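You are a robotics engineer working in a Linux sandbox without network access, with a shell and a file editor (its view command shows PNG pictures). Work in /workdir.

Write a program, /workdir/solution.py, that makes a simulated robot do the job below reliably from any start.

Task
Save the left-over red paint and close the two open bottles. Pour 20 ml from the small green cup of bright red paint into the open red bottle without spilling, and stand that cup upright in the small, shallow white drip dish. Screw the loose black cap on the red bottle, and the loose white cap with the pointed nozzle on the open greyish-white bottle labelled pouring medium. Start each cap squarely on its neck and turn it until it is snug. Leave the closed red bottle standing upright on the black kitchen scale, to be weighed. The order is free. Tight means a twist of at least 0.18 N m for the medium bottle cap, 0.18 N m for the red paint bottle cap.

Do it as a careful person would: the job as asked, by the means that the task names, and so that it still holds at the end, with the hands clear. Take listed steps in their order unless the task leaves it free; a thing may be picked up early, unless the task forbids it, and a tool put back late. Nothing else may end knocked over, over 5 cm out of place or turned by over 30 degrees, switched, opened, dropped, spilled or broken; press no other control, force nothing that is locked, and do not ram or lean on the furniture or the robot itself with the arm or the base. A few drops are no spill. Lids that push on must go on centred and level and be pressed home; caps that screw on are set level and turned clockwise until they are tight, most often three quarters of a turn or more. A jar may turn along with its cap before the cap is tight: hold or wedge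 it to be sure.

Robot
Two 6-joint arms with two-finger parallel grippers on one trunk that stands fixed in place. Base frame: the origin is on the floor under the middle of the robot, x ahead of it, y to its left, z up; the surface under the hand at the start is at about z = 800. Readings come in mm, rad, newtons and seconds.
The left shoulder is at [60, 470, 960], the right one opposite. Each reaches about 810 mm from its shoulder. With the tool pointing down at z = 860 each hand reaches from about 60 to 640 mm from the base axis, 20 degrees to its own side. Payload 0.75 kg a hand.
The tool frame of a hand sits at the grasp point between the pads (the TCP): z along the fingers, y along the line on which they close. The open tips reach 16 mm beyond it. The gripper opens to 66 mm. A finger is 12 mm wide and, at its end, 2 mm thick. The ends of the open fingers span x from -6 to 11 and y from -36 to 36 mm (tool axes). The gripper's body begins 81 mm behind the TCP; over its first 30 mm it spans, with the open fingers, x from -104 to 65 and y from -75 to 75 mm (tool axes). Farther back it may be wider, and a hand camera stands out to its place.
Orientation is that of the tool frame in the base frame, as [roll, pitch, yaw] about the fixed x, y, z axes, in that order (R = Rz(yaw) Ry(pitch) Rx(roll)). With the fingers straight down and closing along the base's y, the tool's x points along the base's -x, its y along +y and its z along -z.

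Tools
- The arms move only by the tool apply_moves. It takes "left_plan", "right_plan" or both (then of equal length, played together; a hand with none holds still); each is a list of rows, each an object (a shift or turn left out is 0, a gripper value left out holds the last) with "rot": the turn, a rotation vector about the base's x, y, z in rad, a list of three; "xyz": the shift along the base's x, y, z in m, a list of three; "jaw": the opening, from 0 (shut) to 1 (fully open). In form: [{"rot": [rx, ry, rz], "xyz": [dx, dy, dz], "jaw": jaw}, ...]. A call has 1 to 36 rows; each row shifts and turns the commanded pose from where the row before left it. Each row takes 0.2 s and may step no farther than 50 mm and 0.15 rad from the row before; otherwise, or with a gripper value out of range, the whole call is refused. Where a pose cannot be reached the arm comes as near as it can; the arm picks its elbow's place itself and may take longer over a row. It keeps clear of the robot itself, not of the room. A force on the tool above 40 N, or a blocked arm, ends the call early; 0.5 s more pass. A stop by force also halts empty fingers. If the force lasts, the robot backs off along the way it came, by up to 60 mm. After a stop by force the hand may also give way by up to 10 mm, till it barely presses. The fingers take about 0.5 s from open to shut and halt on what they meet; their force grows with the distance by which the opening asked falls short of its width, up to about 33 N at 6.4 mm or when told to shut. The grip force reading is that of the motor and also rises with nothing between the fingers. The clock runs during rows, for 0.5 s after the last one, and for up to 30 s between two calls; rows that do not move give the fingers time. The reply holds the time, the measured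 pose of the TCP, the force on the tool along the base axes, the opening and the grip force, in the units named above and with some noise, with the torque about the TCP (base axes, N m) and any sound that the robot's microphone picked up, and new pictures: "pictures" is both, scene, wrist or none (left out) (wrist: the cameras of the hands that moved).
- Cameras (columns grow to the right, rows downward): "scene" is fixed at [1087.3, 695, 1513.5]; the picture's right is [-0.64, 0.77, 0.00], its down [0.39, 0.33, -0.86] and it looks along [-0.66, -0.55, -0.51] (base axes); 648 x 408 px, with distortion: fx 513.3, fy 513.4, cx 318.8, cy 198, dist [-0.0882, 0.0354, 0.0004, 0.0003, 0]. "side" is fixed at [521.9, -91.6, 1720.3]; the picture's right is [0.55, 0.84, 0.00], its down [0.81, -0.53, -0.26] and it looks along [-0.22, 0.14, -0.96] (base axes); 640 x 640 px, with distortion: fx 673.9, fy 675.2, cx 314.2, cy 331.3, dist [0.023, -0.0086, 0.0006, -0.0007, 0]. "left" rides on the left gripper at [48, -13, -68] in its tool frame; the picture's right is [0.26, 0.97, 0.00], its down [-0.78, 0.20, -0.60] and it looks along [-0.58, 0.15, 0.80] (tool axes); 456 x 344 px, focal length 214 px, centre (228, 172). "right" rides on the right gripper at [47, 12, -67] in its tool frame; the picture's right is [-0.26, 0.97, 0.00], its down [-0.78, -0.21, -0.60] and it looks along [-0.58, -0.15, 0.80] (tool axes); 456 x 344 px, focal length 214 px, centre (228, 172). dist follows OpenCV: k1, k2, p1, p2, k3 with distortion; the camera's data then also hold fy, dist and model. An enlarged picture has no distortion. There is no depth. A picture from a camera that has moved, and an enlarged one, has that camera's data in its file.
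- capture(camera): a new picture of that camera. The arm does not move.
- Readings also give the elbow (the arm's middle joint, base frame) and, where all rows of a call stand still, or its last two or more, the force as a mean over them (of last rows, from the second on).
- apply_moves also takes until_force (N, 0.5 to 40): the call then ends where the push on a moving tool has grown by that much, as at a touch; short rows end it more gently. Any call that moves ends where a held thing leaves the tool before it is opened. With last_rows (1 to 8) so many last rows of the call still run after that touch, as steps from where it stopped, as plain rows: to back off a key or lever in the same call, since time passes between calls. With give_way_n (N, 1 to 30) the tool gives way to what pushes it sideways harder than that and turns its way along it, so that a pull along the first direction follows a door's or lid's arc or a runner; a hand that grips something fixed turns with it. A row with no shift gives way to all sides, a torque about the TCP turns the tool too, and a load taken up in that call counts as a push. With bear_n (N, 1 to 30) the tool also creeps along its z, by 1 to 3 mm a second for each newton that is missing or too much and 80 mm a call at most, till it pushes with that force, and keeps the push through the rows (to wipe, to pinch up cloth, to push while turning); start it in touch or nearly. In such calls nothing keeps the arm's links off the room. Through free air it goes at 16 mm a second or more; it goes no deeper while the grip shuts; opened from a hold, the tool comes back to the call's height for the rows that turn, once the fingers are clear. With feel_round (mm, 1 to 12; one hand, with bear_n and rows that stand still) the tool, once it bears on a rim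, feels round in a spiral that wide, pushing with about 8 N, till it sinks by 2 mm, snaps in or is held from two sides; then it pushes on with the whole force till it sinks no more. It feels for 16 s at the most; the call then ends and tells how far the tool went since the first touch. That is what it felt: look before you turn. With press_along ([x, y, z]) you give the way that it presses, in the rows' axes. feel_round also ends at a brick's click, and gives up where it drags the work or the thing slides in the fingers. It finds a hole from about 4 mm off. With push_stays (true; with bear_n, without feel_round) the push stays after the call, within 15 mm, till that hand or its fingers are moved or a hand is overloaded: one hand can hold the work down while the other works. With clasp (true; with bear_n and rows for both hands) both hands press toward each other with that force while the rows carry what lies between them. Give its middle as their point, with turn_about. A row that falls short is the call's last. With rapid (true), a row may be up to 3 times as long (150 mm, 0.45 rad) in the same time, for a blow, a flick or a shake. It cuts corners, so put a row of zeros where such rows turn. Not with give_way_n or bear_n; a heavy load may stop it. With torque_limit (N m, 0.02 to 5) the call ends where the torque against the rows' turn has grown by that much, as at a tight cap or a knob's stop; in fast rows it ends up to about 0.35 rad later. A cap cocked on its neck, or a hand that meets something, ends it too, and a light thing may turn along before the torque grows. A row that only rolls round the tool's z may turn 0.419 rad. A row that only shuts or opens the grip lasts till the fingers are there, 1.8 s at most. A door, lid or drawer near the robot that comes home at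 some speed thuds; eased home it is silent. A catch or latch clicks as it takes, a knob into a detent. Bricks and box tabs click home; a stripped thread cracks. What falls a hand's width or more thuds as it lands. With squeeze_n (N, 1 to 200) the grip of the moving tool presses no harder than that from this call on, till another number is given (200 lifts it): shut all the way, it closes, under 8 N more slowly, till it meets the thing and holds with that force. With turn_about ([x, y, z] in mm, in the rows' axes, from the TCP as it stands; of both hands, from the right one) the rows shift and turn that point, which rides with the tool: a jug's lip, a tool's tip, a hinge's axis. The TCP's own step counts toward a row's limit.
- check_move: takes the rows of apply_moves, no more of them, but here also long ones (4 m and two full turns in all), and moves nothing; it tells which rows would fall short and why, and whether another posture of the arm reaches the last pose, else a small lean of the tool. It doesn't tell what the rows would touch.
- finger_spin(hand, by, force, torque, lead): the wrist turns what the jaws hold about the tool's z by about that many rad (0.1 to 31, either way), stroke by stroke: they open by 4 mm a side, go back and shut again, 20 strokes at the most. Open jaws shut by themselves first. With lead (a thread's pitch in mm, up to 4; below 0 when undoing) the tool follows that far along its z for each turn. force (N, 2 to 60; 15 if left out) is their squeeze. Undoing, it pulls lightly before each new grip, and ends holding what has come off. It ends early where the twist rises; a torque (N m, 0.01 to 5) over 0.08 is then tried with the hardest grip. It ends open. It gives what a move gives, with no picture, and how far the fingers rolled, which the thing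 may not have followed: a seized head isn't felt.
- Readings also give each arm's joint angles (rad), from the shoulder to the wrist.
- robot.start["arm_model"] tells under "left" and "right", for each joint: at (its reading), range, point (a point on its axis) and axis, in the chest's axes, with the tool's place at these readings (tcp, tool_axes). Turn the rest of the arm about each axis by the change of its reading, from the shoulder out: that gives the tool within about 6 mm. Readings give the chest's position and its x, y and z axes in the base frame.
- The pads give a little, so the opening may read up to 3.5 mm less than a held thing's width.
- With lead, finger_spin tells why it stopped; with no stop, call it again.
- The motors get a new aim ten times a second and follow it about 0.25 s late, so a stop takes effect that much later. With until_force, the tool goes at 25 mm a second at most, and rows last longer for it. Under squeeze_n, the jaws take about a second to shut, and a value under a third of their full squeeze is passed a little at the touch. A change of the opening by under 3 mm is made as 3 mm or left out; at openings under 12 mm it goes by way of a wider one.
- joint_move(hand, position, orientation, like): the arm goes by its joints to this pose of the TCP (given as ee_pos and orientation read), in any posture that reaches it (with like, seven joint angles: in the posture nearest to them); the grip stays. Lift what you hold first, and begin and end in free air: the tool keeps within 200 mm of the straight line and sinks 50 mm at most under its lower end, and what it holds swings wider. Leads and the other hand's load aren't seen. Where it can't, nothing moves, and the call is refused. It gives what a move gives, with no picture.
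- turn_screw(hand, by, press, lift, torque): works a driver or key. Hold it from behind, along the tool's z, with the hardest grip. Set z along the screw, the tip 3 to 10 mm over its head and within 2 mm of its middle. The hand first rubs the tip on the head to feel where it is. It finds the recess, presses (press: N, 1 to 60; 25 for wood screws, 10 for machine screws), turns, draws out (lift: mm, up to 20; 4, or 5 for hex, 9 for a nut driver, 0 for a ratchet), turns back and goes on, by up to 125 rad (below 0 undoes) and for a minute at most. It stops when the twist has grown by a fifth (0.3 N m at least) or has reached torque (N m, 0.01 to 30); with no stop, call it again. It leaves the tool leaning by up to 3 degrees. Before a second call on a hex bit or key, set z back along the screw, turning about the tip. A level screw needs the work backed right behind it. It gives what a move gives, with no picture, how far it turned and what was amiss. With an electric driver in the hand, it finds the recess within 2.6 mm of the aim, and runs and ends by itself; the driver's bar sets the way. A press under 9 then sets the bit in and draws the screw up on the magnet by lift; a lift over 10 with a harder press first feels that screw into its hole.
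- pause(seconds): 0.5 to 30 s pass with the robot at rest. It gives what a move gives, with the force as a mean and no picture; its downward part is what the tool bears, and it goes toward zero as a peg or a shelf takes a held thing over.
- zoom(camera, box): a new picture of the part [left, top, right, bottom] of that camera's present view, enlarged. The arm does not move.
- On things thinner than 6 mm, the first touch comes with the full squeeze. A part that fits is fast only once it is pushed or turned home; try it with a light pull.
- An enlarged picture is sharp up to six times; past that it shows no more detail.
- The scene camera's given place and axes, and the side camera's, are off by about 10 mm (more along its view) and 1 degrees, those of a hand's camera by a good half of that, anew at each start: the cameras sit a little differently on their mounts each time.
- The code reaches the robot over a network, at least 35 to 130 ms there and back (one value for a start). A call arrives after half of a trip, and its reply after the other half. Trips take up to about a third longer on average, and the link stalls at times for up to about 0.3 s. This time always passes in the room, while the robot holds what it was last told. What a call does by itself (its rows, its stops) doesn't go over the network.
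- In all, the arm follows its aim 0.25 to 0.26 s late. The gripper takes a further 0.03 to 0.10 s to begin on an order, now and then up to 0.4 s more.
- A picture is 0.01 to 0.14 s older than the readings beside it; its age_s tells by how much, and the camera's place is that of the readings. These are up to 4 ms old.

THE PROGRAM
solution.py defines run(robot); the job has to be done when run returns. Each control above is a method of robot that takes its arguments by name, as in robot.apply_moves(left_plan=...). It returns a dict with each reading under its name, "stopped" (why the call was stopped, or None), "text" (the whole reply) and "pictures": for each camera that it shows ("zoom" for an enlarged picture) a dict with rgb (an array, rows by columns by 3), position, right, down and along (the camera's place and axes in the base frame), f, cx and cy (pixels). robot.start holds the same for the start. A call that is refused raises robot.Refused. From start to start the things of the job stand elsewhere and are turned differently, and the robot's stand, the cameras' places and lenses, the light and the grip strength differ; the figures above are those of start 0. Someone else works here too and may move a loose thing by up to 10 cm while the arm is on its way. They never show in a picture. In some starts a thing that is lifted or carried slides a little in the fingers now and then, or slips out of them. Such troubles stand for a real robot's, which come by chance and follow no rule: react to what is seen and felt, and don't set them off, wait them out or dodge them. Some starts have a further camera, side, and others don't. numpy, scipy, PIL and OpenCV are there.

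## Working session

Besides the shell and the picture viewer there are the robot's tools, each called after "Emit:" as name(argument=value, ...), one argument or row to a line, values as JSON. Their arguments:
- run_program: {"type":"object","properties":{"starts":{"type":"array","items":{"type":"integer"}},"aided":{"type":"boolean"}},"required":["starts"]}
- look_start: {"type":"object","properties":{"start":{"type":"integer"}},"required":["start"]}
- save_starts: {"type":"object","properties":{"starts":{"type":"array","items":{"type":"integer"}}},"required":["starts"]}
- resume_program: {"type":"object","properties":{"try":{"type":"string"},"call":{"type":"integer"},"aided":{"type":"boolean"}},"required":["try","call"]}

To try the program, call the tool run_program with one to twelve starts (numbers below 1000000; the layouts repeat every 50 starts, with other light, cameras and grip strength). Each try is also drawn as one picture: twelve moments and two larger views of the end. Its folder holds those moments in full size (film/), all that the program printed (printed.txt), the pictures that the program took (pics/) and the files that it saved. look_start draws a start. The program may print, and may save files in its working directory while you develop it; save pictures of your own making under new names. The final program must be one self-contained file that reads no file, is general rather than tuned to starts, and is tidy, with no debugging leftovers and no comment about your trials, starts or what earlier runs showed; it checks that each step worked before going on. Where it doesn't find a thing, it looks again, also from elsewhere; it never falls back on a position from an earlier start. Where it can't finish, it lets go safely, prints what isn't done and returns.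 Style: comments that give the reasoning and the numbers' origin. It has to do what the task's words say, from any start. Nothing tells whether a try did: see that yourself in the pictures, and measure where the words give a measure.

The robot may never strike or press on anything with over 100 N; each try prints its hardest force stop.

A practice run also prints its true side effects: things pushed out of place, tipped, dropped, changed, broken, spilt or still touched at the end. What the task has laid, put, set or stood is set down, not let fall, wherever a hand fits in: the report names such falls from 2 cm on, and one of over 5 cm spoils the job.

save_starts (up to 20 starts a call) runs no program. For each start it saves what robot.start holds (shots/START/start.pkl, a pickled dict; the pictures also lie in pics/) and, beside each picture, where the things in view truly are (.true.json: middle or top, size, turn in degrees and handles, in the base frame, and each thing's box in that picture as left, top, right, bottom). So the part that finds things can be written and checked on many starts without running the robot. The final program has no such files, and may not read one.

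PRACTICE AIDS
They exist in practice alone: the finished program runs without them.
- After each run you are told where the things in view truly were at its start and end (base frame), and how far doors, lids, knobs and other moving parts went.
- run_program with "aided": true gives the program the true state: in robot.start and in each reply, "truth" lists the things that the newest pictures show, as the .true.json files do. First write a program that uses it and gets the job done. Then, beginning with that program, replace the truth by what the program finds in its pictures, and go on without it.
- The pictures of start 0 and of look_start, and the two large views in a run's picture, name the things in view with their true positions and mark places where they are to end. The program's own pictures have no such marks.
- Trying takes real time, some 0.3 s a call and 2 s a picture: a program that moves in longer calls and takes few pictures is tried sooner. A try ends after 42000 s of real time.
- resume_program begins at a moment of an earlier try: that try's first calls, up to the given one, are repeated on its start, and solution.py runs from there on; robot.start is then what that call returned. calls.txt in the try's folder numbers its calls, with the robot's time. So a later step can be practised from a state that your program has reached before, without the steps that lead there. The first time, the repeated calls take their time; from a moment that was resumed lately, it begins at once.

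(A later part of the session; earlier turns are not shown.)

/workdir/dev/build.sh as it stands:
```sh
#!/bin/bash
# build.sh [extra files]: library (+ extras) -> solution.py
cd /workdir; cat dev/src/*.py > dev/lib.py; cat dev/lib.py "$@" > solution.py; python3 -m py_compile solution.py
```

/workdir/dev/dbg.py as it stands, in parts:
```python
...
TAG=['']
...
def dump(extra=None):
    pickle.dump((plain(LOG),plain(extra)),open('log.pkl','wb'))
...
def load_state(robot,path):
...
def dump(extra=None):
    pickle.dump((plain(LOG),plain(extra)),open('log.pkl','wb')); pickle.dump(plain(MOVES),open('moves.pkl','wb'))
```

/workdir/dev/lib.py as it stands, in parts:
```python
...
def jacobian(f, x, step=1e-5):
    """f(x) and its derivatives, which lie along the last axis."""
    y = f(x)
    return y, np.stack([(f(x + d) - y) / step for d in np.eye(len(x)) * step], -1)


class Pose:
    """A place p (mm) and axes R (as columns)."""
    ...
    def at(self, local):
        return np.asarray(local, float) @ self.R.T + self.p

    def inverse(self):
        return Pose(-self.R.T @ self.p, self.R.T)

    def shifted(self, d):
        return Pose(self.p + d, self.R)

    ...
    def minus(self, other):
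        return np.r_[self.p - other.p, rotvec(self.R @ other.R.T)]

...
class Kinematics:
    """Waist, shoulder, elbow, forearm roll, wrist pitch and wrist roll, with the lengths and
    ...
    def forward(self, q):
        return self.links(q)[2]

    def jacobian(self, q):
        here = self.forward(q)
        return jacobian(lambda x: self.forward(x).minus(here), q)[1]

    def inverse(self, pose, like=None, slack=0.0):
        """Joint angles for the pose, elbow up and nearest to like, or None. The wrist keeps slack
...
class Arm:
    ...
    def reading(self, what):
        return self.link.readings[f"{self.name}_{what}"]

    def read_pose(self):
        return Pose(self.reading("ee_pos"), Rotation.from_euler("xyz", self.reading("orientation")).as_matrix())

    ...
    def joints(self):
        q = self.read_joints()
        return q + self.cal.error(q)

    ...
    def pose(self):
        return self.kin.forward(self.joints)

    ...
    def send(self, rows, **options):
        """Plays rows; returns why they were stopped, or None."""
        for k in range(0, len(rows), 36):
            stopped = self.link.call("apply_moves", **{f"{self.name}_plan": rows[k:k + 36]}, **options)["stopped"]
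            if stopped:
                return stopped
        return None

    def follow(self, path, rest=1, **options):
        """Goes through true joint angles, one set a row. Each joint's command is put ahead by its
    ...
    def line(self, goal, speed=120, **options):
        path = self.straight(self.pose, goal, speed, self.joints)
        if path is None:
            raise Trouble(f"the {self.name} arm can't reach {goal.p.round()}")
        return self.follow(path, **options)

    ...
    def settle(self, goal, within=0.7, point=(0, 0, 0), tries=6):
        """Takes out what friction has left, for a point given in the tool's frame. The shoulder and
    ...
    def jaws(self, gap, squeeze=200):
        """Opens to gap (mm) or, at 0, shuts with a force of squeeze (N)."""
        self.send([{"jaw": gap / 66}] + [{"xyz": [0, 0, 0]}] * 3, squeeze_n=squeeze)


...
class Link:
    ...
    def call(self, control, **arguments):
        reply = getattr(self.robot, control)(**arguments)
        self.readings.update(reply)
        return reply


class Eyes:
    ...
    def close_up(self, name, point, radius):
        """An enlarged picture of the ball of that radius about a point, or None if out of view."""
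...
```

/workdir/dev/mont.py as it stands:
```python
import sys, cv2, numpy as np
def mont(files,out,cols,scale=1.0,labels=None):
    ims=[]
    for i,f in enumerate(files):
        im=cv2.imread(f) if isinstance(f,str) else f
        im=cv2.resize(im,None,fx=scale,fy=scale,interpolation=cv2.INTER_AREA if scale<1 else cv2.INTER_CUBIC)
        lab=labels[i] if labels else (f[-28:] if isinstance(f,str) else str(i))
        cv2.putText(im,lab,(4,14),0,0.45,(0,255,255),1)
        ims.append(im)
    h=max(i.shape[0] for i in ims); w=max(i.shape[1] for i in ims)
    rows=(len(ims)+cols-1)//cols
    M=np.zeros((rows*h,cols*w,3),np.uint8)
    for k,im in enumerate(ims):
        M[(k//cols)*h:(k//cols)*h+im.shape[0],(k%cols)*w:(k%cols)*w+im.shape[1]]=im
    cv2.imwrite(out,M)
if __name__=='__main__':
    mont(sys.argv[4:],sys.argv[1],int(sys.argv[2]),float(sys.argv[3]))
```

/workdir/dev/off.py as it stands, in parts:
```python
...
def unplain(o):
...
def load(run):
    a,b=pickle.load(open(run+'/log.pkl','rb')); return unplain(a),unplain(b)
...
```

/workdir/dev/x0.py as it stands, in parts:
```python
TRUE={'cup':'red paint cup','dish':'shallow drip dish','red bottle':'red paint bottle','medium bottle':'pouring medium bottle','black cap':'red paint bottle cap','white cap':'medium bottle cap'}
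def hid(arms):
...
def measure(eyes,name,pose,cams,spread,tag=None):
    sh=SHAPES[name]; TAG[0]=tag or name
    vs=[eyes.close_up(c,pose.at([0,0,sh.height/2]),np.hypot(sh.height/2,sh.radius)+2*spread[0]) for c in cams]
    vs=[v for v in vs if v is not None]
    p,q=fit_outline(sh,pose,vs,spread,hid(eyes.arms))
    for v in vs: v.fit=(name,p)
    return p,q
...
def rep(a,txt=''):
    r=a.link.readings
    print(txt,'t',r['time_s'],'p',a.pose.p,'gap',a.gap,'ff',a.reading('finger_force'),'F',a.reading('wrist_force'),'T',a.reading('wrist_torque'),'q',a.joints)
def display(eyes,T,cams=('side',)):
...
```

View /workdir/dev/m1.png

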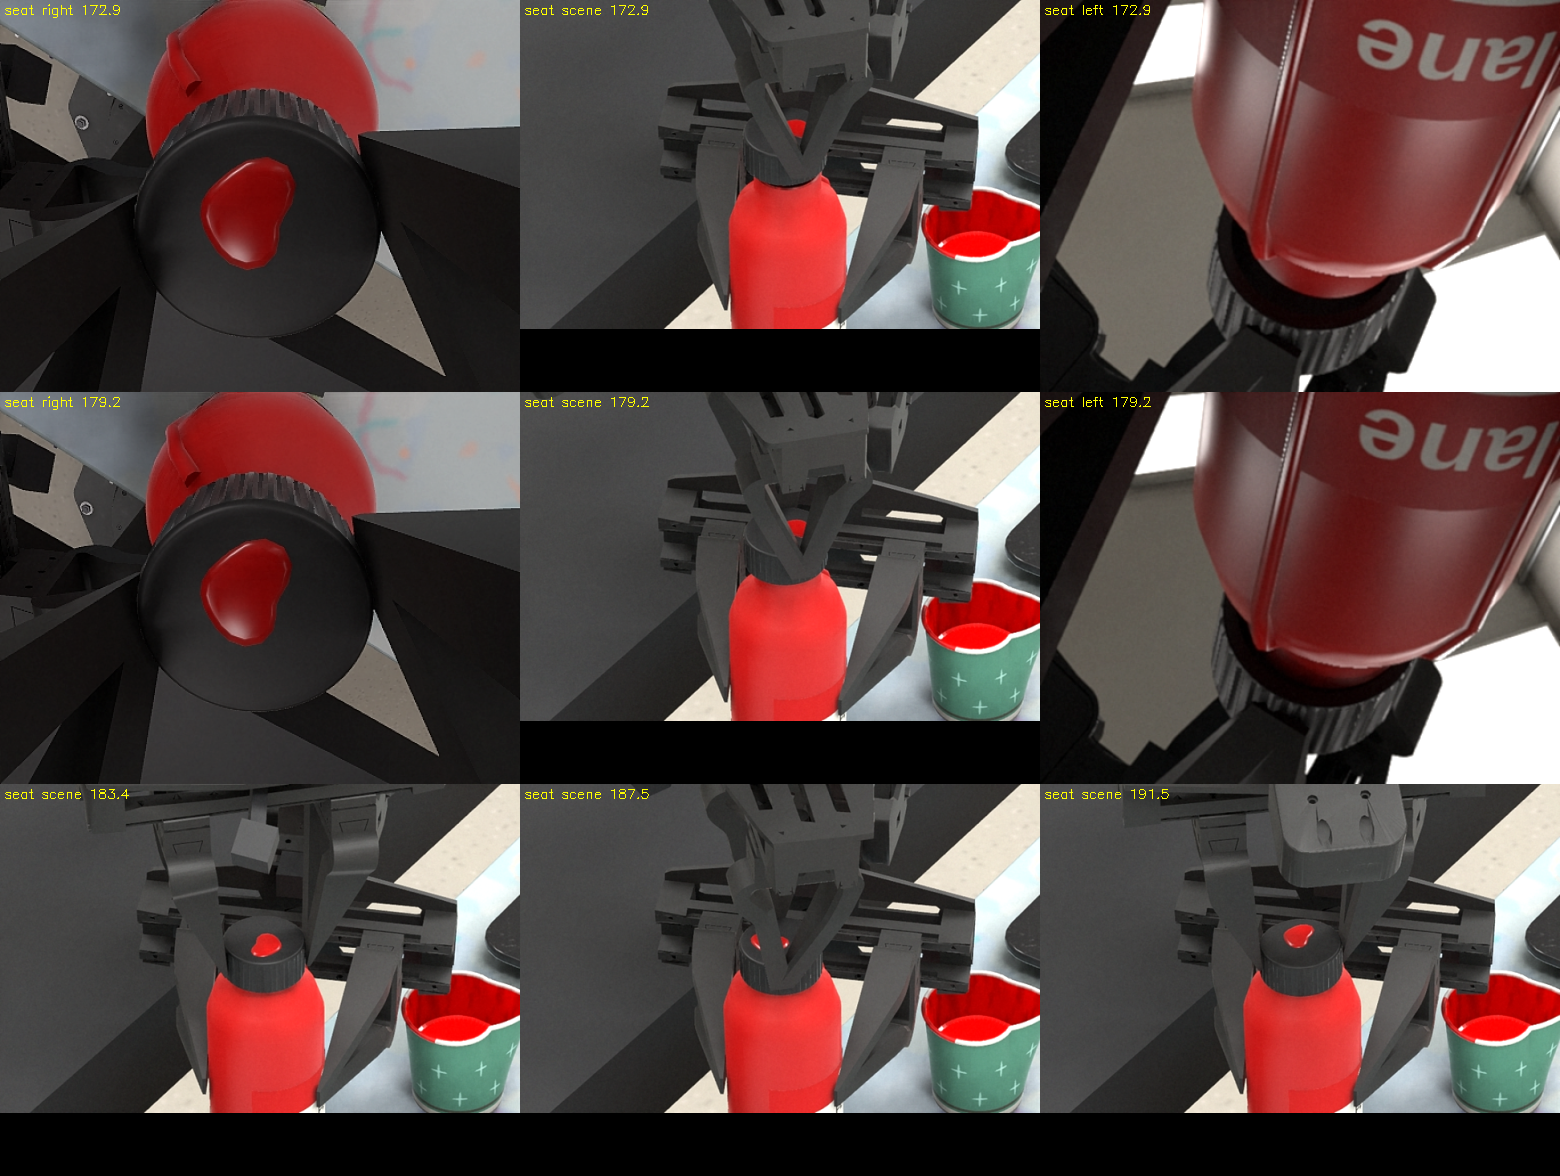

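```bash
cd /workdir; cat > dev/e8.py <<'E'
def run(robot):
    link,arms,eyes,(T,W,C,held,B2)=load_state(robot,'/workdir/runs/020_start3/state_turned.pkl'); L,R=arms['left'],arms['right']
    try:
        for stroke in range(2):
            R.jaws(46); q=R.joints; q[5]=-2.85; R.follow([R.joints+t*(q-R.joints) for t in np.linspace(0,1,20)[1:]])
            p,ql=measure(eyes,'black cap',R.pose*held,['right','scene'],[1.5,1.5,1.5,.02,.02,0]); print('cap',p.p-B2.p,p.axis,ql,R.pose.inverse().at(p.p))
            g=Pose(p.p+[0,0,20],R.pose.R); print(R.settle(g,.5)); R.jaws(0,200); rep(R,'shut')
            for k in range(28):
                s=R.send([{'rot':list(R.read_pose().axis*.2),'xyz':[0,0,-.0001]}]); print('turn',R.joints[5].round(2),((R.pose*held).p-B2.p),R.reading('wrist_torque'),L.reading('wrist_torque'),R.gap,s,[l for l in link.readings['text'].split('\n') if 'ound' in l or 'heard' in l])
                if abs(R.reading('wrist_torque')[2])>.4: break
            TAG[0]='seat'; eyes.close_up('scene',B2.at([0,0,150]),35)
            if k<27: break
        R.jaws(50); p,ql=measure(eyes,'black cap',R.pose*held,['right','scene'],[1.5,1.5,1.5,.02,.02,0]); print('cap',p.p-B2.p,p.axis,ql)
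        R.line(R.pose.shifted([0,0,60])); L.jaws(66)
    finally: dump()
E
dev/build.sh dev/dbg.py dev/x0.py dev/e8.py
```

```text
(no output)
```

Emit:
resume_program(
  try="020_start3",
  call=132,
  aided=true,
)

```text
start 3: the program ran to its end; ended at 224 s after 21 calls; force stops 0; side effects: none; picture: runs/021_start3/film.png
truly, at the start (base frame, mm): red paint cup middle [317.0, 128.0, 827.0], turned 21.0 degrees; red paint bottle middle [376.0, -22.0, 874.0], turned 168.0 degrees; shallow drip dish middle [458.0, 130.0, 806.0], turned -11.0 degrees; pouring medium bottle middle [497.0, -123.0, 880.0], turned 178.0 degrees; kitchen scale pan top [398.0, 300.0, 818.0], turned -90.0 degrees; red paint bottle cap middle [360.0, -90.0, 808.0], turned -90.0 degrees; medium bottle cap middle [370.0, -200.0, 823.0], turned -90.0 degrees; kitchen scale tare button middle [294.0, 245.0, 819.0], slid to -0.0 (shut 0.0, open 2.0); kitchen scale middle [380.0, 300.0, 809.0], turned -90.0 degrees
truly, at the end (base frame, mm): red paint cup middle [317.0, 128.0, 827.0], turned 21.0 degrees; red paint bottle middle [285.0, 7.0, 874.0], turned 162.0 degrees; shallow drip dish middle [458.0, 130.0, 806.0], turned -11.0 degrees; pouring medium bottle middle [497.0, -123.0, 880.0], turned 178.0 degrees; kitchen scale pan top [398.0, 300.0, 818.0], turned -90.0 degrees; red paint bottle cap middle [285.0, 7.0, 944.0], turned 89.0 degrees; kitchen scale tare button middle [294.0, 245.0, 819.0], slid to -0.0 (shut 0.0, open 2.0); medium bottle cap middle [370.0, -200.0, 823.0], turned -90.0 degrees; kitchen scale middle [380.0, 300.0, 809.0], turned -90.0 degrees; airbrush middle [610.0, -91.0, 806.0], turned 82.0 degrees; airbrush trigger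 middle [643.0, -84.0, 807.0], slid to -0.0 (shut 0.0, open 4.0)
truly, parts that move: kitchen scale tare button slides from 0 (shut) to 2 (open) mm: -0 at the start, -0 to -0 on the way, -0 at the end; turntable turns from 0 (shut) to 360 (open) degrees: -0 at the start, -0 to -0 on the way, -0 at the end; airbrush trigger slides from 0 (shut) to 4 (open) mm: -0 at the start, -0 to -0 on the way, -0 at the end
cap [ -4.93  -5.06 130.48] [-0.07  0.07  0.99] 0.2027766788725057 [-3.24 -0.31 17.59]
1.4854035603174356
shut t 215.9 p [274.61   7.52 950.56] gap 36.1 ff 21.5 F [1.8, 2.4, -0.3] T [0.1, 0.32, -0.02] q [ 1.17  0.68  0.91 -0.06  1.61 -2.84]
turn -2.65 [ -8.78  -4.56 131.07] [0.75, 0.32, 0.14] [0.24, -0.03, -0.12] 35.8 None []
turn -2.46 [ -9.84  -3.36 132.06] [0.69, 0.21, 0.25] [0.28, 0.01, -0.15] 34.7 None []
turn -2.27 [-12.28  -3.15 132.64] [0.66, 0.31, 0.48] [0.15, 0.0, -0.4] 34.3 None []
cap [ -4.1   -6.33 135.38] [-0.08  0.1   0.99] 0.20315933938009018
```

```bash
cd /workdir; ls runs/*/moves.pkl; cat > dev/t.py <<'E'
from off import *
for run in sys.argv[1:]:
    M=unplain(pickle.load(open(f'runs/{run}/moves.pkl','rb')))
    for m in M:
        k=Kinematics.__new__(Kinematics); k.__dict__.update(m['kin'])
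        def ik(p,q):
            for _ in range(6):
                J=k.jacobian(q); w=1/np.repeat([1,.004],3); q=q+np.linalg.solve((J*w[:,None]).T@(J*w[:,None])+np.eye(6)*30,(J*w[:,None]).T@(p.minus(k.forward(q))*w))
            return q
        qc=ik(m['cmd'][-1],m['q'])
        print(m['arm'][0],len(m['cmd']),m['q'],np.round((m['q']-m['q0'])*1000).astype(int),np.round((qc-m['q'])*1000).astype(int),m['cmd'][-1].minus(k.forward(m['q']))[:3].round(1))
E
python3 dev/t.py 020_start3 | cut -c1-170 | head -70
```

```text
runs/012_start3/moves.pkl
runs/013_start3/moves.pkl
runs/014_start3/moves.pkl
runs/015_start3/moves.pkl
runs/016_start3/moves.pkl
runs/017_start3/moves.pkl
runs/018_start3/moves.pkl
runs/019_start3/moves.pkl
runs/020_start3/moves.pkl
runs/021_start3/moves.pkl
l 22 [ 1.03  0.53  1.01 -0.08  1.15 -0.03] [1051  870 -628  -97 -743  -16] [  2  19 -39   2  23   1] [ 0.8 -3.7  1.9]
l 8 [ 1.04  0.53  1.14 -0.08  1.02 -0.02] [   4   -2  128    2 -133    4] [  0 -10 -20   0  14   5] [ 0.5 -1.2 12.5]
l 4 [ 1.04  0.53  1.15 -0.09  1.02 -0.01] [ 1  0 11 -8 -6 10] [ -5 -26 -16   7  12  -1] [ 1.7  0.7 20.2]
l 4 [ 1.04  0.51  1.16 -0.08  1.01 -0.01] [ -2 -17  11   5  -8  -2] [ -6 -24 -23   9  18  -5] [ 2.   0.7 21.6]
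l 8 [ 1.03  0.52  1.23 -0.09  0.92 -0.02] [ -5  11  69  -5 -85  -6] [ -4  15 -20   8  13  -3] [ 2.2 -1.3 -2.2]
l 4 [ 1.03  0.53  1.23 -0.08  0.92 -0.02] [ 0  7  2  5 -2  1] [  0  20 -36   7  22   1] [ 1.4 -4.  -0.3]
l 4 [ 1.03  0.53  1.23 -0.08  0.9  -0.02] [  1   3   1   0 -15   0] [  0  17 -36   3  22   1] [ 1.7 -4.   1.5]
l 4 [ 1.04  0.53  1.23 -0.08  0.91 -0.02] [ 2  1 -1  0  9 -1] [ -1  17 -41   2  26   3] [ 2.9 -3.7  3.3]
l 4 [ 1.03  0.53  1.22 -0.08  0.92 -0.02] [-2  1 -9 -2  7  1] [ -3  16 -38   2  25   4] [ 3.7 -2.7  3. ]
l 5 [ 1.03  0.53  1.22 -0.09  0.92 -0.01] [ 0  1 -2 -5  0  6] [ -3  15 -37   6  25  -3] [ 2.8 -2.7  3. ]
l 8 [ 1.03  0.53  1.19 -0.08  0.96 -0.01] [  1   0 -25   6  40  -3] [ -3 -19 -45   8  27 -10] [ 3.  -3.5 26.1]
l 4 [ 1.03  0.53  1.16 -0.08  0.99 -0.03] [  0   0 -31   2  30 -11] [ -3 -18 -33   3  16  -2] [ 3.1 -2.5 22. ]
l 4 [ 1.03  0.53  1.17 -0.08  0.98 -0.02] [ 0 -1  3 -2 -9  2] [ -3 -17 -20   2  11   4] [ 2.4 -0.9 17.2]
l 4 [ 1.03  0.53  1.18 -0.08  0.97 -0.02] [ -1   0  16   2 -11   3] [ -2 -18 -23   0  15   7] [ 2.2 -1.1 18.3]
l 13 [ 1.15  0.28  1.58 -0.09  0.82 -0.01] [ 115 -250  400   -9 -152   14] [ -3 -27 -15   7   8  -5] [ 1.4 -1.4 18.7]
l 3 [ 1.15  0.28  1.6  -0.08  0.79 -0.02] [ -1   0  23   6 -30 -10] [ -6   6 -21   7  16  -6] [ 3.1 -1.5  3.1]
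l 4 [ 1.14  0.28  1.6  -0.08  0.8  -0.02] [-2  0 -4  3  8 -4] [ -6   6 -26   5  10  -4] [ 4.4 -3.6  5.7]
l 8 [ 1.14  0.28  1.62 -0.08  0.77 -0.02] [ -2   0  18   0 -23   0] [ -4  14 -22   1  14   1] [ 3.5 -2.1 -0.1]
l 5 [ 1.14  0.28  1.62 -0.08  0.77 -0.02] [ 0  0  0 -3 -4  0] [ -5  13 -22   4  18   1] [ 3.  -1.6 -0.1]
l 8 [ 1.14  0.25  1.5  -0.08  0.93 -0.02] [   1  -32 -121    2  163    1] [ -2 -18 -34   1  24   4] [ 2.  -1.6 20.2]
l 8 [ 1.15  0.09  1.7  -0.08  0.88 -0.02] [   1 -161  204    0  -47    3] [ -4 -20  -2   2   6   0] [0.8 2.3 9.3]
l 13 [ 1.14  0.06  2.48 -0.08 -0.89 -0.02] [   -5   -27   778    -2 -1775    -3] [ -6 -19  -6 -12   7  13] [ 0.9 -0.3  8.8]
l 14 [ 1.15  0.45  2.48 -0.08 -1.28 -0.01] [   5  388    1   -1 -392    6] [ -7   9 -17  -9   8   7] [ 3.3 -3.6 -0.9]
l 4 [ 1.15  0.46  2.47 -0.08 -1.27 -0.01] [  0   4 -13   6  12   0] [-11   4 -17 -11  19   3] [ 4.6 -3.2 -1.2]
l 13 [ 1.14  0.56  2.25 -0.08 -1.16 -0.02] [  -3  106 -215   -6  110   -4] [ -5   7 -24  -8  22   3] [ 3.7 -5.  -1.1]
l 4 [ 1.15  0.56  2.24 -0.08 -1.16 -0.02] [ 8  2 -8  8  1 -4] [ -9   5 -22 -15  11   8] [ 3.9 -4.6  1.7]
l 4 [ 1.15  0.56  2.24 -0.09 -1.17 -0.02] [ -2   0  -4 -11  -7   4] [-10   5 -18 -10  12   8] [ 5.  -3.   0.7]
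l 4 [ 1.15  0.57  2.24 -0.09 -1.17 -0.02] [-2  0  1  1 -3  1] [-9  4 -6 -7 12  8] [ 3.7  0.3 -2.7]
l 4 [ 1.15  0.57  2.25 -0.09 -1.17 -0.02] [ 0  0  4 -1 -5  1] [-8  4 -6 -3 17  7] [ 3.9  0.3 -3.4]
l 4 [ 1.15  0.57  2.25 -0.08 -1.17 -0.02] [ 1  1  0  7  4 -1] [-8  2 -6 -7 19  6] [ 3.4  0.  -3.1]
l 4 [ 1.15  0.57  2.25 -0.08 -1.18 -0.02] [ 0  4  0  0 -8  0] [ -8  -1  -6 -10  16   6] [ 2.8 -0.5 -0.9]
l 5 [ 1.15  0.57  2.25 -0.08 -1.18 -0.02] [-1  0  0 -1  0  0] [ -8  -2  -6 -10  17   6] [ 2.6 -0.5 -0.8]
r 19 [0.89 0.48 1.05 0.03 1.64 0.01] [ 906  840 -600   19 -251   18] [  2   1 -16   3   2   4] [0.2 3.  4.3]
r 12 [0.9  0.58 1.43 0.03 1.15 0.01] [   6   91  379   -2 -485    6] [  0   8 -15   2   9   3] [1.  1.9 0.1]
r 4 [0.9  0.57 1.43 0.03 1.15 0.02] [ 0 -1  6  0  2  5] [ -4 -24 -12   1  14  -2] [ 3.5  1.8 15. ]
r 4 [0.89 0.56 1.43 0.03 1.16 0.02] [ -2 -17  -1   0   8  -1] [ -4 -33 -11   2   9  -6] [ 4.3  2.6 19. ]
r 4 [0.89 0.54 1.43 0.03 1.16 0.01] [ -1 -12   2   0  -7 -10] [ -4 -29 -12   3   9   1] [ 3.8  2.6 17.5]
r 11 [0.89 0.6  1.49 0.03 1.04 0.01] [  -3   58   54   -1 -119    8] [ -1   8 -13   3  10   0] [ 1.1  1.2 -0.5]
r 4 [0.89 0.62 1.48 0.03 1.04 0.02] [ 1 14 -5 -2  6  4] [  1   7 -22   4  11  -4] [1.9 4.3 2.5]
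r 4 [0.89 0.62 1.48 0.03 1.04 0.01] [ 1  0 -2  2  0 -5] [  2   6 -25   5  14  -3] [1.9 5.1 3.6]
r 4 [0.89 0.62 1.48 0.03 1.05 0.01] [ 0  0 -3  0  3  0] [  2   7 -27   4  14  -2] [2.1 5.5 3.8]
r 5 [0.89 0.62 1.47 0.03 1.05 0.01] [ 3  1 -3  0  0 -1] [  0   5 -24   4  13  -1] [2.7 4.2 3.7]
r 14 [0.89 0.46 1.05 0.03 1.63 0.02] [  -2 -158 -421    1  579    7] [ -5 -32 -15   2   9  -1] [ 0.7 -2.2 20.3]
r 28 [ 1.13  0.7   0.65  0.03  1.81 -2.83] [  237   241  -398     2   183 -2848] [  2 -27  36  -6 -35  -6] [0.3 0.4 3.6]
r 10 [ 1.13  0.67  0.87  0.03  1.63 -2.84] [   0  -34  213   -4 -183  -13] [  3 -51  35  -7 -35   1] [-0.2 -0.4 16.2]
r 4 [ 1.13  0.64  0.89  0.03  1.62 -2.84] [  2 -24  19  -1 -10   1] [  1 -56  27  -6 -30   5] [ 0.3 -0.7 21.6]
r 4 [ 1.13  0.64  0.86  0.03  1.64 -2.84] [  1  -1 -30  -1  25   5] [ -4 -55  30  -4 -37   5] [ 2.5 -1.1 19.7]
r 4 [ 1.13  0.64  0.87  0.03  1.63 -2.83] [ -2   0  14   0 -12   2] [ -4 -55  33  -1 -37   3] [ 2.1 -1.2 19.2]
r 9 [ 1.13  0.64  0.9   0.03  1.6  -2.83] [ -2  -1  26   0 -30   0] [ -3 -53  40  -1 -42   3] [ 1.5 -1.3 15.9]
r 4 [ 1.13  0.64  0.92  0.03  1.58 -2.83] [ -1   0  19   1 -16  -1] [ -2 -52  32  -2 -34   4] [ 0.9 -1.  18. ]
r 4 [ 1.13  0.64  0.92  0.03  1.59 -2.83] [ 1 -2  0  0  2  1] [  1 -51  19  -4 -29   4] [ 0.8  0.8 21. ]
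r 4 [ 1.13  0.64  0.91  0.03  1.59 -2.83] [ 0  0 -2  0  2  0] [  1 -51  18  -5 -29   4] [ 0.7  1.  21.7]
r 4 [ 1.13  0.64  0.91  0.03  1.59 -2.83] [ 1 -1 -3 -1  1  1] [  1 -50  18  -5 -29   3] [ 0.7  0.9 21.1]
r 4 [ 1.13  0.64  0.92  0.03  1.58 -2.83] [ 0  2  5  0 -7  0] [  1 -52  29  -5 -31   3] [ 0.2 -0.5 18.6]
r 4 [ 1.13  0.64  0.91  0.03  1.59 -2.83] [ 0 -1 -9  0 11  0] [  1 -50  22  -6 -32   1] [ 1.   0.7 20.2]
r 8 [ 1.13  0.64  0.92  0.03  1.58 -2.83] [  0  -1  13   1 -10  -1] [  1 -21  26  -7 -31   1] [1.  0.4 3.1]
r 8 [ 1.13  0.64  0.92  0.03  1.58 -2.83] [ 0  2 -2  2 -1  0] [  2 -18  21  -9 -30   1] [1.6 1.  3.2]
r 8 [ 1.13  0.63  0.93  0.02  1.57 -2.83] [  2  -6  12  -5 -13   1] [  0  -9  30  -8 -29  -1] [ 1.1 -0.8 -4.2]
r 3 [ 1.13  0.64  0.93  0.02  1.56 -2.45] [ -1   9   3  -1  -2 385] [  2 -14  21  -9 -21  15] [ 0.6 -0.5  1.1]
r 3 [ 1.13  0.64  0.93  0.02  1.56 -2.04] [  2   2   1  -4   0 406] [  2 -12  13 -10 -14  11] [ 1.1 -0.3  2.4]
r 3 [ 1.13  0.64  0.93  0.02  1.56 -1.64] [  2   1   1  -4   0 402] [  2  -8   5 -10  -6  11] [ 1.2 -0.3  2.8]
r 3 [ 1.14  0.64  0.94  0.01  1.56 -1.24] [  1   0   2  -2  -2 403] [  1  -3  -5 -11   4   9] [ 1.6 -0.4  3.2]
r 3 [ 1.14  0.65  0.94  0.01  1.56 -0.84] [  1   1  -1  -2   1 399] [  1   1 -12 -10  11  10] [ 1.5 -0.4  3.1]
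r 3 [ 1.14  0.65  0.93  0.01  1.57 -0.44] [  1   4  -3  -2   4 399] [  0   1 -15  -7  13  11] [ 1.4 -0.3  4. ]
r 3 [ 1.14  0.65  0.93  0.01  1.57 -0.04] [  1   4  -5  -1   7 400] [ -1   0 -13  -6  10  11] [ 1.8 -0.2  4. ]
r 3 [1.14 0.65 0.93 0.   1.57 0.36] [  3  -1   2  -8  -1 401] [ -4   4 -19   1  15  10] [ 2.  -0.1  3.8]
r 3 [1.14 0.65 0.92 0.   1.58 0.77] [  1   3  -5   0   4 402] [ -4   0 -13   1   9   8] [ 2.2 -0.2  3.8]
r 3 [ 1.14  0.66  0.92 -0.01  1.58  1.16] [  2   1  -1  -6   1 400] [ -6  -1 -10   6   7   8] [ 2.2 -0.3  3.8]
r 3 [ 1.15  0.66  0.92 -0.01  1.58  1.57] [  3   3  -4  -6   5 405] [-8 -7 -2 10 -2  5] [ 2.5 -0.3  4.1]
r 3 [ 1.15  0.66  0.92 -0.01  1.59  1.97] [  0   2  -3   0   4 396] [ -6 -12   7   5 -12  11] [ 2.5 -0.1  4.2]
```

```bash
cd /workdir; cat > dev/e8.py <<'E'
def run(robot):
    link,arms,eyes,(T,W,C,held,B2)=load_state(robot,'/workdir/runs/020_start3/state_seated.pkl'); L,R=arms['left'],arms['right']
    def st(t): print(t,R.joints[5].round(2),((R.pose*held).p-B2.p),R.reading('wrist_torque'),L.reading('wrist_torque'),R.gap,link.readings['time_s'])
    try:
        for k in range(3):
            r=link.call('finger_spin',hand='right',by=12,force=20,torque=.35,lead=3); print(r['stopped'],[l for l in r['text'].split('\n') if not l.startswith(('left','right','chest'))],{k:v for k,v in r.items() if not k.startswith(('left','right','chest','text','truth','pict'))}); st('spin')
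            if r['stopped']: break
        TAG[0]='seat'; eyes.close_up('scene',B2.at([0,0,150]),35)
        R.jaws(0,200); st('shut')
        for k in range(12):
            s=R.send([{'rot':list(R.read_pose().axis*.08)}]); st('turn')
            if abs(R.reading('wrist_torque')[2])>.6: break
        R.jaws(50); st('open')
        R.line(R.pose.shifted([0,0,60])); L.jaws(66)
    finally: dump()
E
dev/build.sh dev/dbg.py dev/x0.py dev/e8.py
```

```text
(no output)
```

Emit:
resume_program(
  try="020_start3",
  call=115,
  aided=true,
)

```text
start 3: the program crashed; ended at 232 s after 16 calls; force stops 0; side effects: bottle red is still touched; bottle red/cap is still touched; picture: runs/022_start3/film.png
truly, at the start (base frame, mm): red paint cup middle [317.0, 128.0, 827.0], turned 21.0 degrees; red paint bottle middle [376.0, -22.0, 874.0], turned 168.0 degrees; shallow drip dish middle [458.0, 130.0, 806.0], turned -11.0 degrees; pouring medium bottle middle [497.0, -123.0, 880.0], turned 178.0 degrees; kitchen scale pan top [398.0, 300.0, 818.0], turned -90.0 degrees; red paint bottle cap middle [360.0, -90.0, 808.0], turned -90.0 degrees; medium bottle cap middle [370.0, -200.0, 823.0], turned -90.0 degrees; kitchen scale tare button middle [294.0, 245.0, 819.0], slid to -0.0 (shut 0.0, open 2.0); kitchen scale middle [380.0, 300.0, 809.0], turned -90.0 degrees
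truly, at the end (base frame, mm): red paint cup middle [317.0, 128.0, 827.0], turned 21.0 degrees; red paint bottle middle [280.0, 15.0, 875.0], turned 148.0 degrees; shallow drip dish middle [458.0, 130.0, 806.0], turned -11.0 degrees; pouring medium bottle middle [497.0, -123.0, 880.0], turned 178.0 degrees; kitchen scale pan top [398.0, 300.0, 818.0], turned -90.0 degrees; red paint bottle cap middle [282.0, 13.0, 945.0], turned 132.0 degrees; kitchen scale tare button middle [294.0, 245.0, 819.0], slid to -0.0 (shut 0.0, open 2.0); medium bottle cap middle [370.0, -200.0, 823.0], turned -90.0 degrees; kitchen scale middle [380.0, 300.0, 809.0], turned -90.0 degrees; airbrush middle [610.0, -91.0, 806.0], turned 82.0 degrees; airbrush trigger middle [643.0, -84.0, 807.0], slid to -0.0 (shut 0.0, open 4.0)
truly, parts that move: kitchen scale tare button slides from 0 (shut) to 2 (open) mm: -0 at the start, -0 to -0 on the way, -0 at the end; turntable turns from 0 (shut) to 360 (open) degrees: -0 at the start, -0 to -0 on the way, -0 at the end; airbrush trigger slides from 0 (shut) to 4 (open) mm: -0 at the start, -0 to -0 on the way, -0 at the end
the arm has no room for the strokes ['time_s: 219.6', 'fingers rolled: 5.445', 'strokes: 5', 'stopped: the arm has no room for the strokes'] {'stopped': 'the arm has no room for the strokes', 'time_s': 219.6, 'fingers rolled': 5.445, 'strokes': 5}
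spin 3.05 [ -6.67  -1.11 139.62] [0.05, -0.25, 0.02] [0.0, 0.02, -0.12] 34.7 219.6
shut 3.04 [ -6.56  -1.53 139.68] [0.61, -0.19, 0.09] [0.06, 0.05, -0.04] 34.7 221.1
turn 3.04 [ -6.56  -1.54 139.77] [0.54, -0.22, 0.07] [0.04, 0.02, -0.04] 34.7 221.9
turn 3.04 [ -6.25  -1.43 139.77] [-0.31, 0.07, 0.11] [-0.22, -0.1, -0.21] 34.7 222.9
turn 3.04 [ -5.83  -1.5  139.49] [-0.55, 0.06, 0.09] [0.0, 0.0, -0.1] 34.7 223.7
turn 3.04 [ -5.72  -1.49 139.58] [-0.09, -0.33, 0.11] [0.07, 0.04, -0.35] 34.7 224.5
turn 3.04 [ -5.55  -1.6  139.56] [-0.52, -0.09, 0.08] [-0.09, -0.01, -0.31] 34.7 225.3
turn 3.04 [ -5.41  -1.53 139.64] [-0.4, -0.17, 0.07] [0.0, 0.04, -0.24] 34.7 226.1
turn 3.04 [ -5.17  -1.63 139.72] [0.04, -0.3, 0.2] [0.01, 0.03, -0.37] 34.7 226.8
turn 3.03 [ -4.72  -1.91 139.88] [-0.53, -0.25, 0.22] [0.03, 0.08, -0.45] 34.7 227.6
turn 3.03 [ -4.44  -2.08 139.97] [-0.52, -0.15, 0.2] [-0.11, 0.01, -0.38] 34.7 228.4
turn 3.03 [ -4.03  -2.28 140.14] [-0.09, -0.32, 0.28] [0.02, 0.13, -0.48] 34.7 229.2
turn 3.03 [ -3.82  -2.38 140.14] [-0.35, -0.12, 0.28] [-0.16, 0.05, -0.48] 34.7 230.0
turn 3.03 [ -3.61  -2.41 140.21] [-0.46, -0.12, 0.29] [-0.1, 0.06, -0.57] 34.7 230.8
open 3.04 [  2.43  -6.43 138.63] [-0.31, 0.12, 0.05] [0.01, 0.07, -0.08] 50.1 232.3
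Traceback (most recent call last):
  File "solution.py", line 956, in run
    R.line(R.pose.shifted([0,0,60])); L.jaws(66)
    ~~~~~~^^^^^^^^^^^^^^^^^^^^^^^^^^
  File "solution.py", line 488, in line
    raise Trouble(f"the {self.name} arm can't reach {goal.p.round()}")
<run_path>.Trouble: the right arm can't reach [ 285.    4. 1019.]
```

```bash
cd /workdir; cat dev/mont.py; ls shots/3 shots/3/pics; cat > dev/t.py <<'E'
from off import *
ims=[]
for s in (3,7,12,21,34,45):
    st=pickle.load(open(f'shots/{s}/start.pkl','rb'))
    ims.append(np.ascontiguousarray(st['pictures']['side']['rgb'][...,::-1]))
mont(ims,'dev/m1.png',3,1,[str(s) for s in (3,7,12,21,34,45)])
ims=[]
for s in (3,7,12,21,34,45):
    st=pickle.load(open(f'shots/{s}/start.pkl','rb'))
    ims.append(np.ascontiguousarray(st['pictures']['scene']['rgb'][...,::-1]))
mont(ims,'dev/m2.png',3,1,[str(s) for s in (3,7,12,21,34,45)])
E
python3 dev/t.py
```

```text
import sys, cv2, numpy as np
def mont(files,out,cols,scale=1.0,labels=None):
    ims=[]
    for i,f in enumerate(files):
        im=cv2.imread(f) if isinstance(f,str) else f
        im=cv2.resize(im,None,fx=scale,fy=scale,interpolation=cv2.INTER_AREA if scale<1 else cv2.INTER_CUBIC)
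        lab=labels[i] if labels else (f[-28:] if isinstance(f,str) else str(i))
        cv2.putText(im,lab,(4,14),0,0.45,(0,255,255),1)
        ims.append(im)
    h=max(i.shape[0] for i in ims); w=max(i.shape[1] for i in ims)
    rows=(len(ims)+cols-1)//cols
    M=np.zeros((rows*h,cols*w,3),np.uint8)
    for k,im in enumerate(ims):
        M[(k//cols)*h:(k//cols)*h+im.shape[0],(k%cols)*w:(k%cols)*w+im.shape[1]]=im
    cv2.imwrite(out,M)
if __name__=='__main__':
    mont(sys.argv[4:],sys.argv[1],int(sys.argv[2]),float(sys.argv[3]))
shots/3:
pics
start.pkl

shots/3/pics:
000_left.json
000_left.png
000_left.true.json
000_right.json
000_right.png
000_right.true.json
000_scene.json
000_scene.png
000_scene.true.json
000_side.json
000_side.png
000_side.true.json
```

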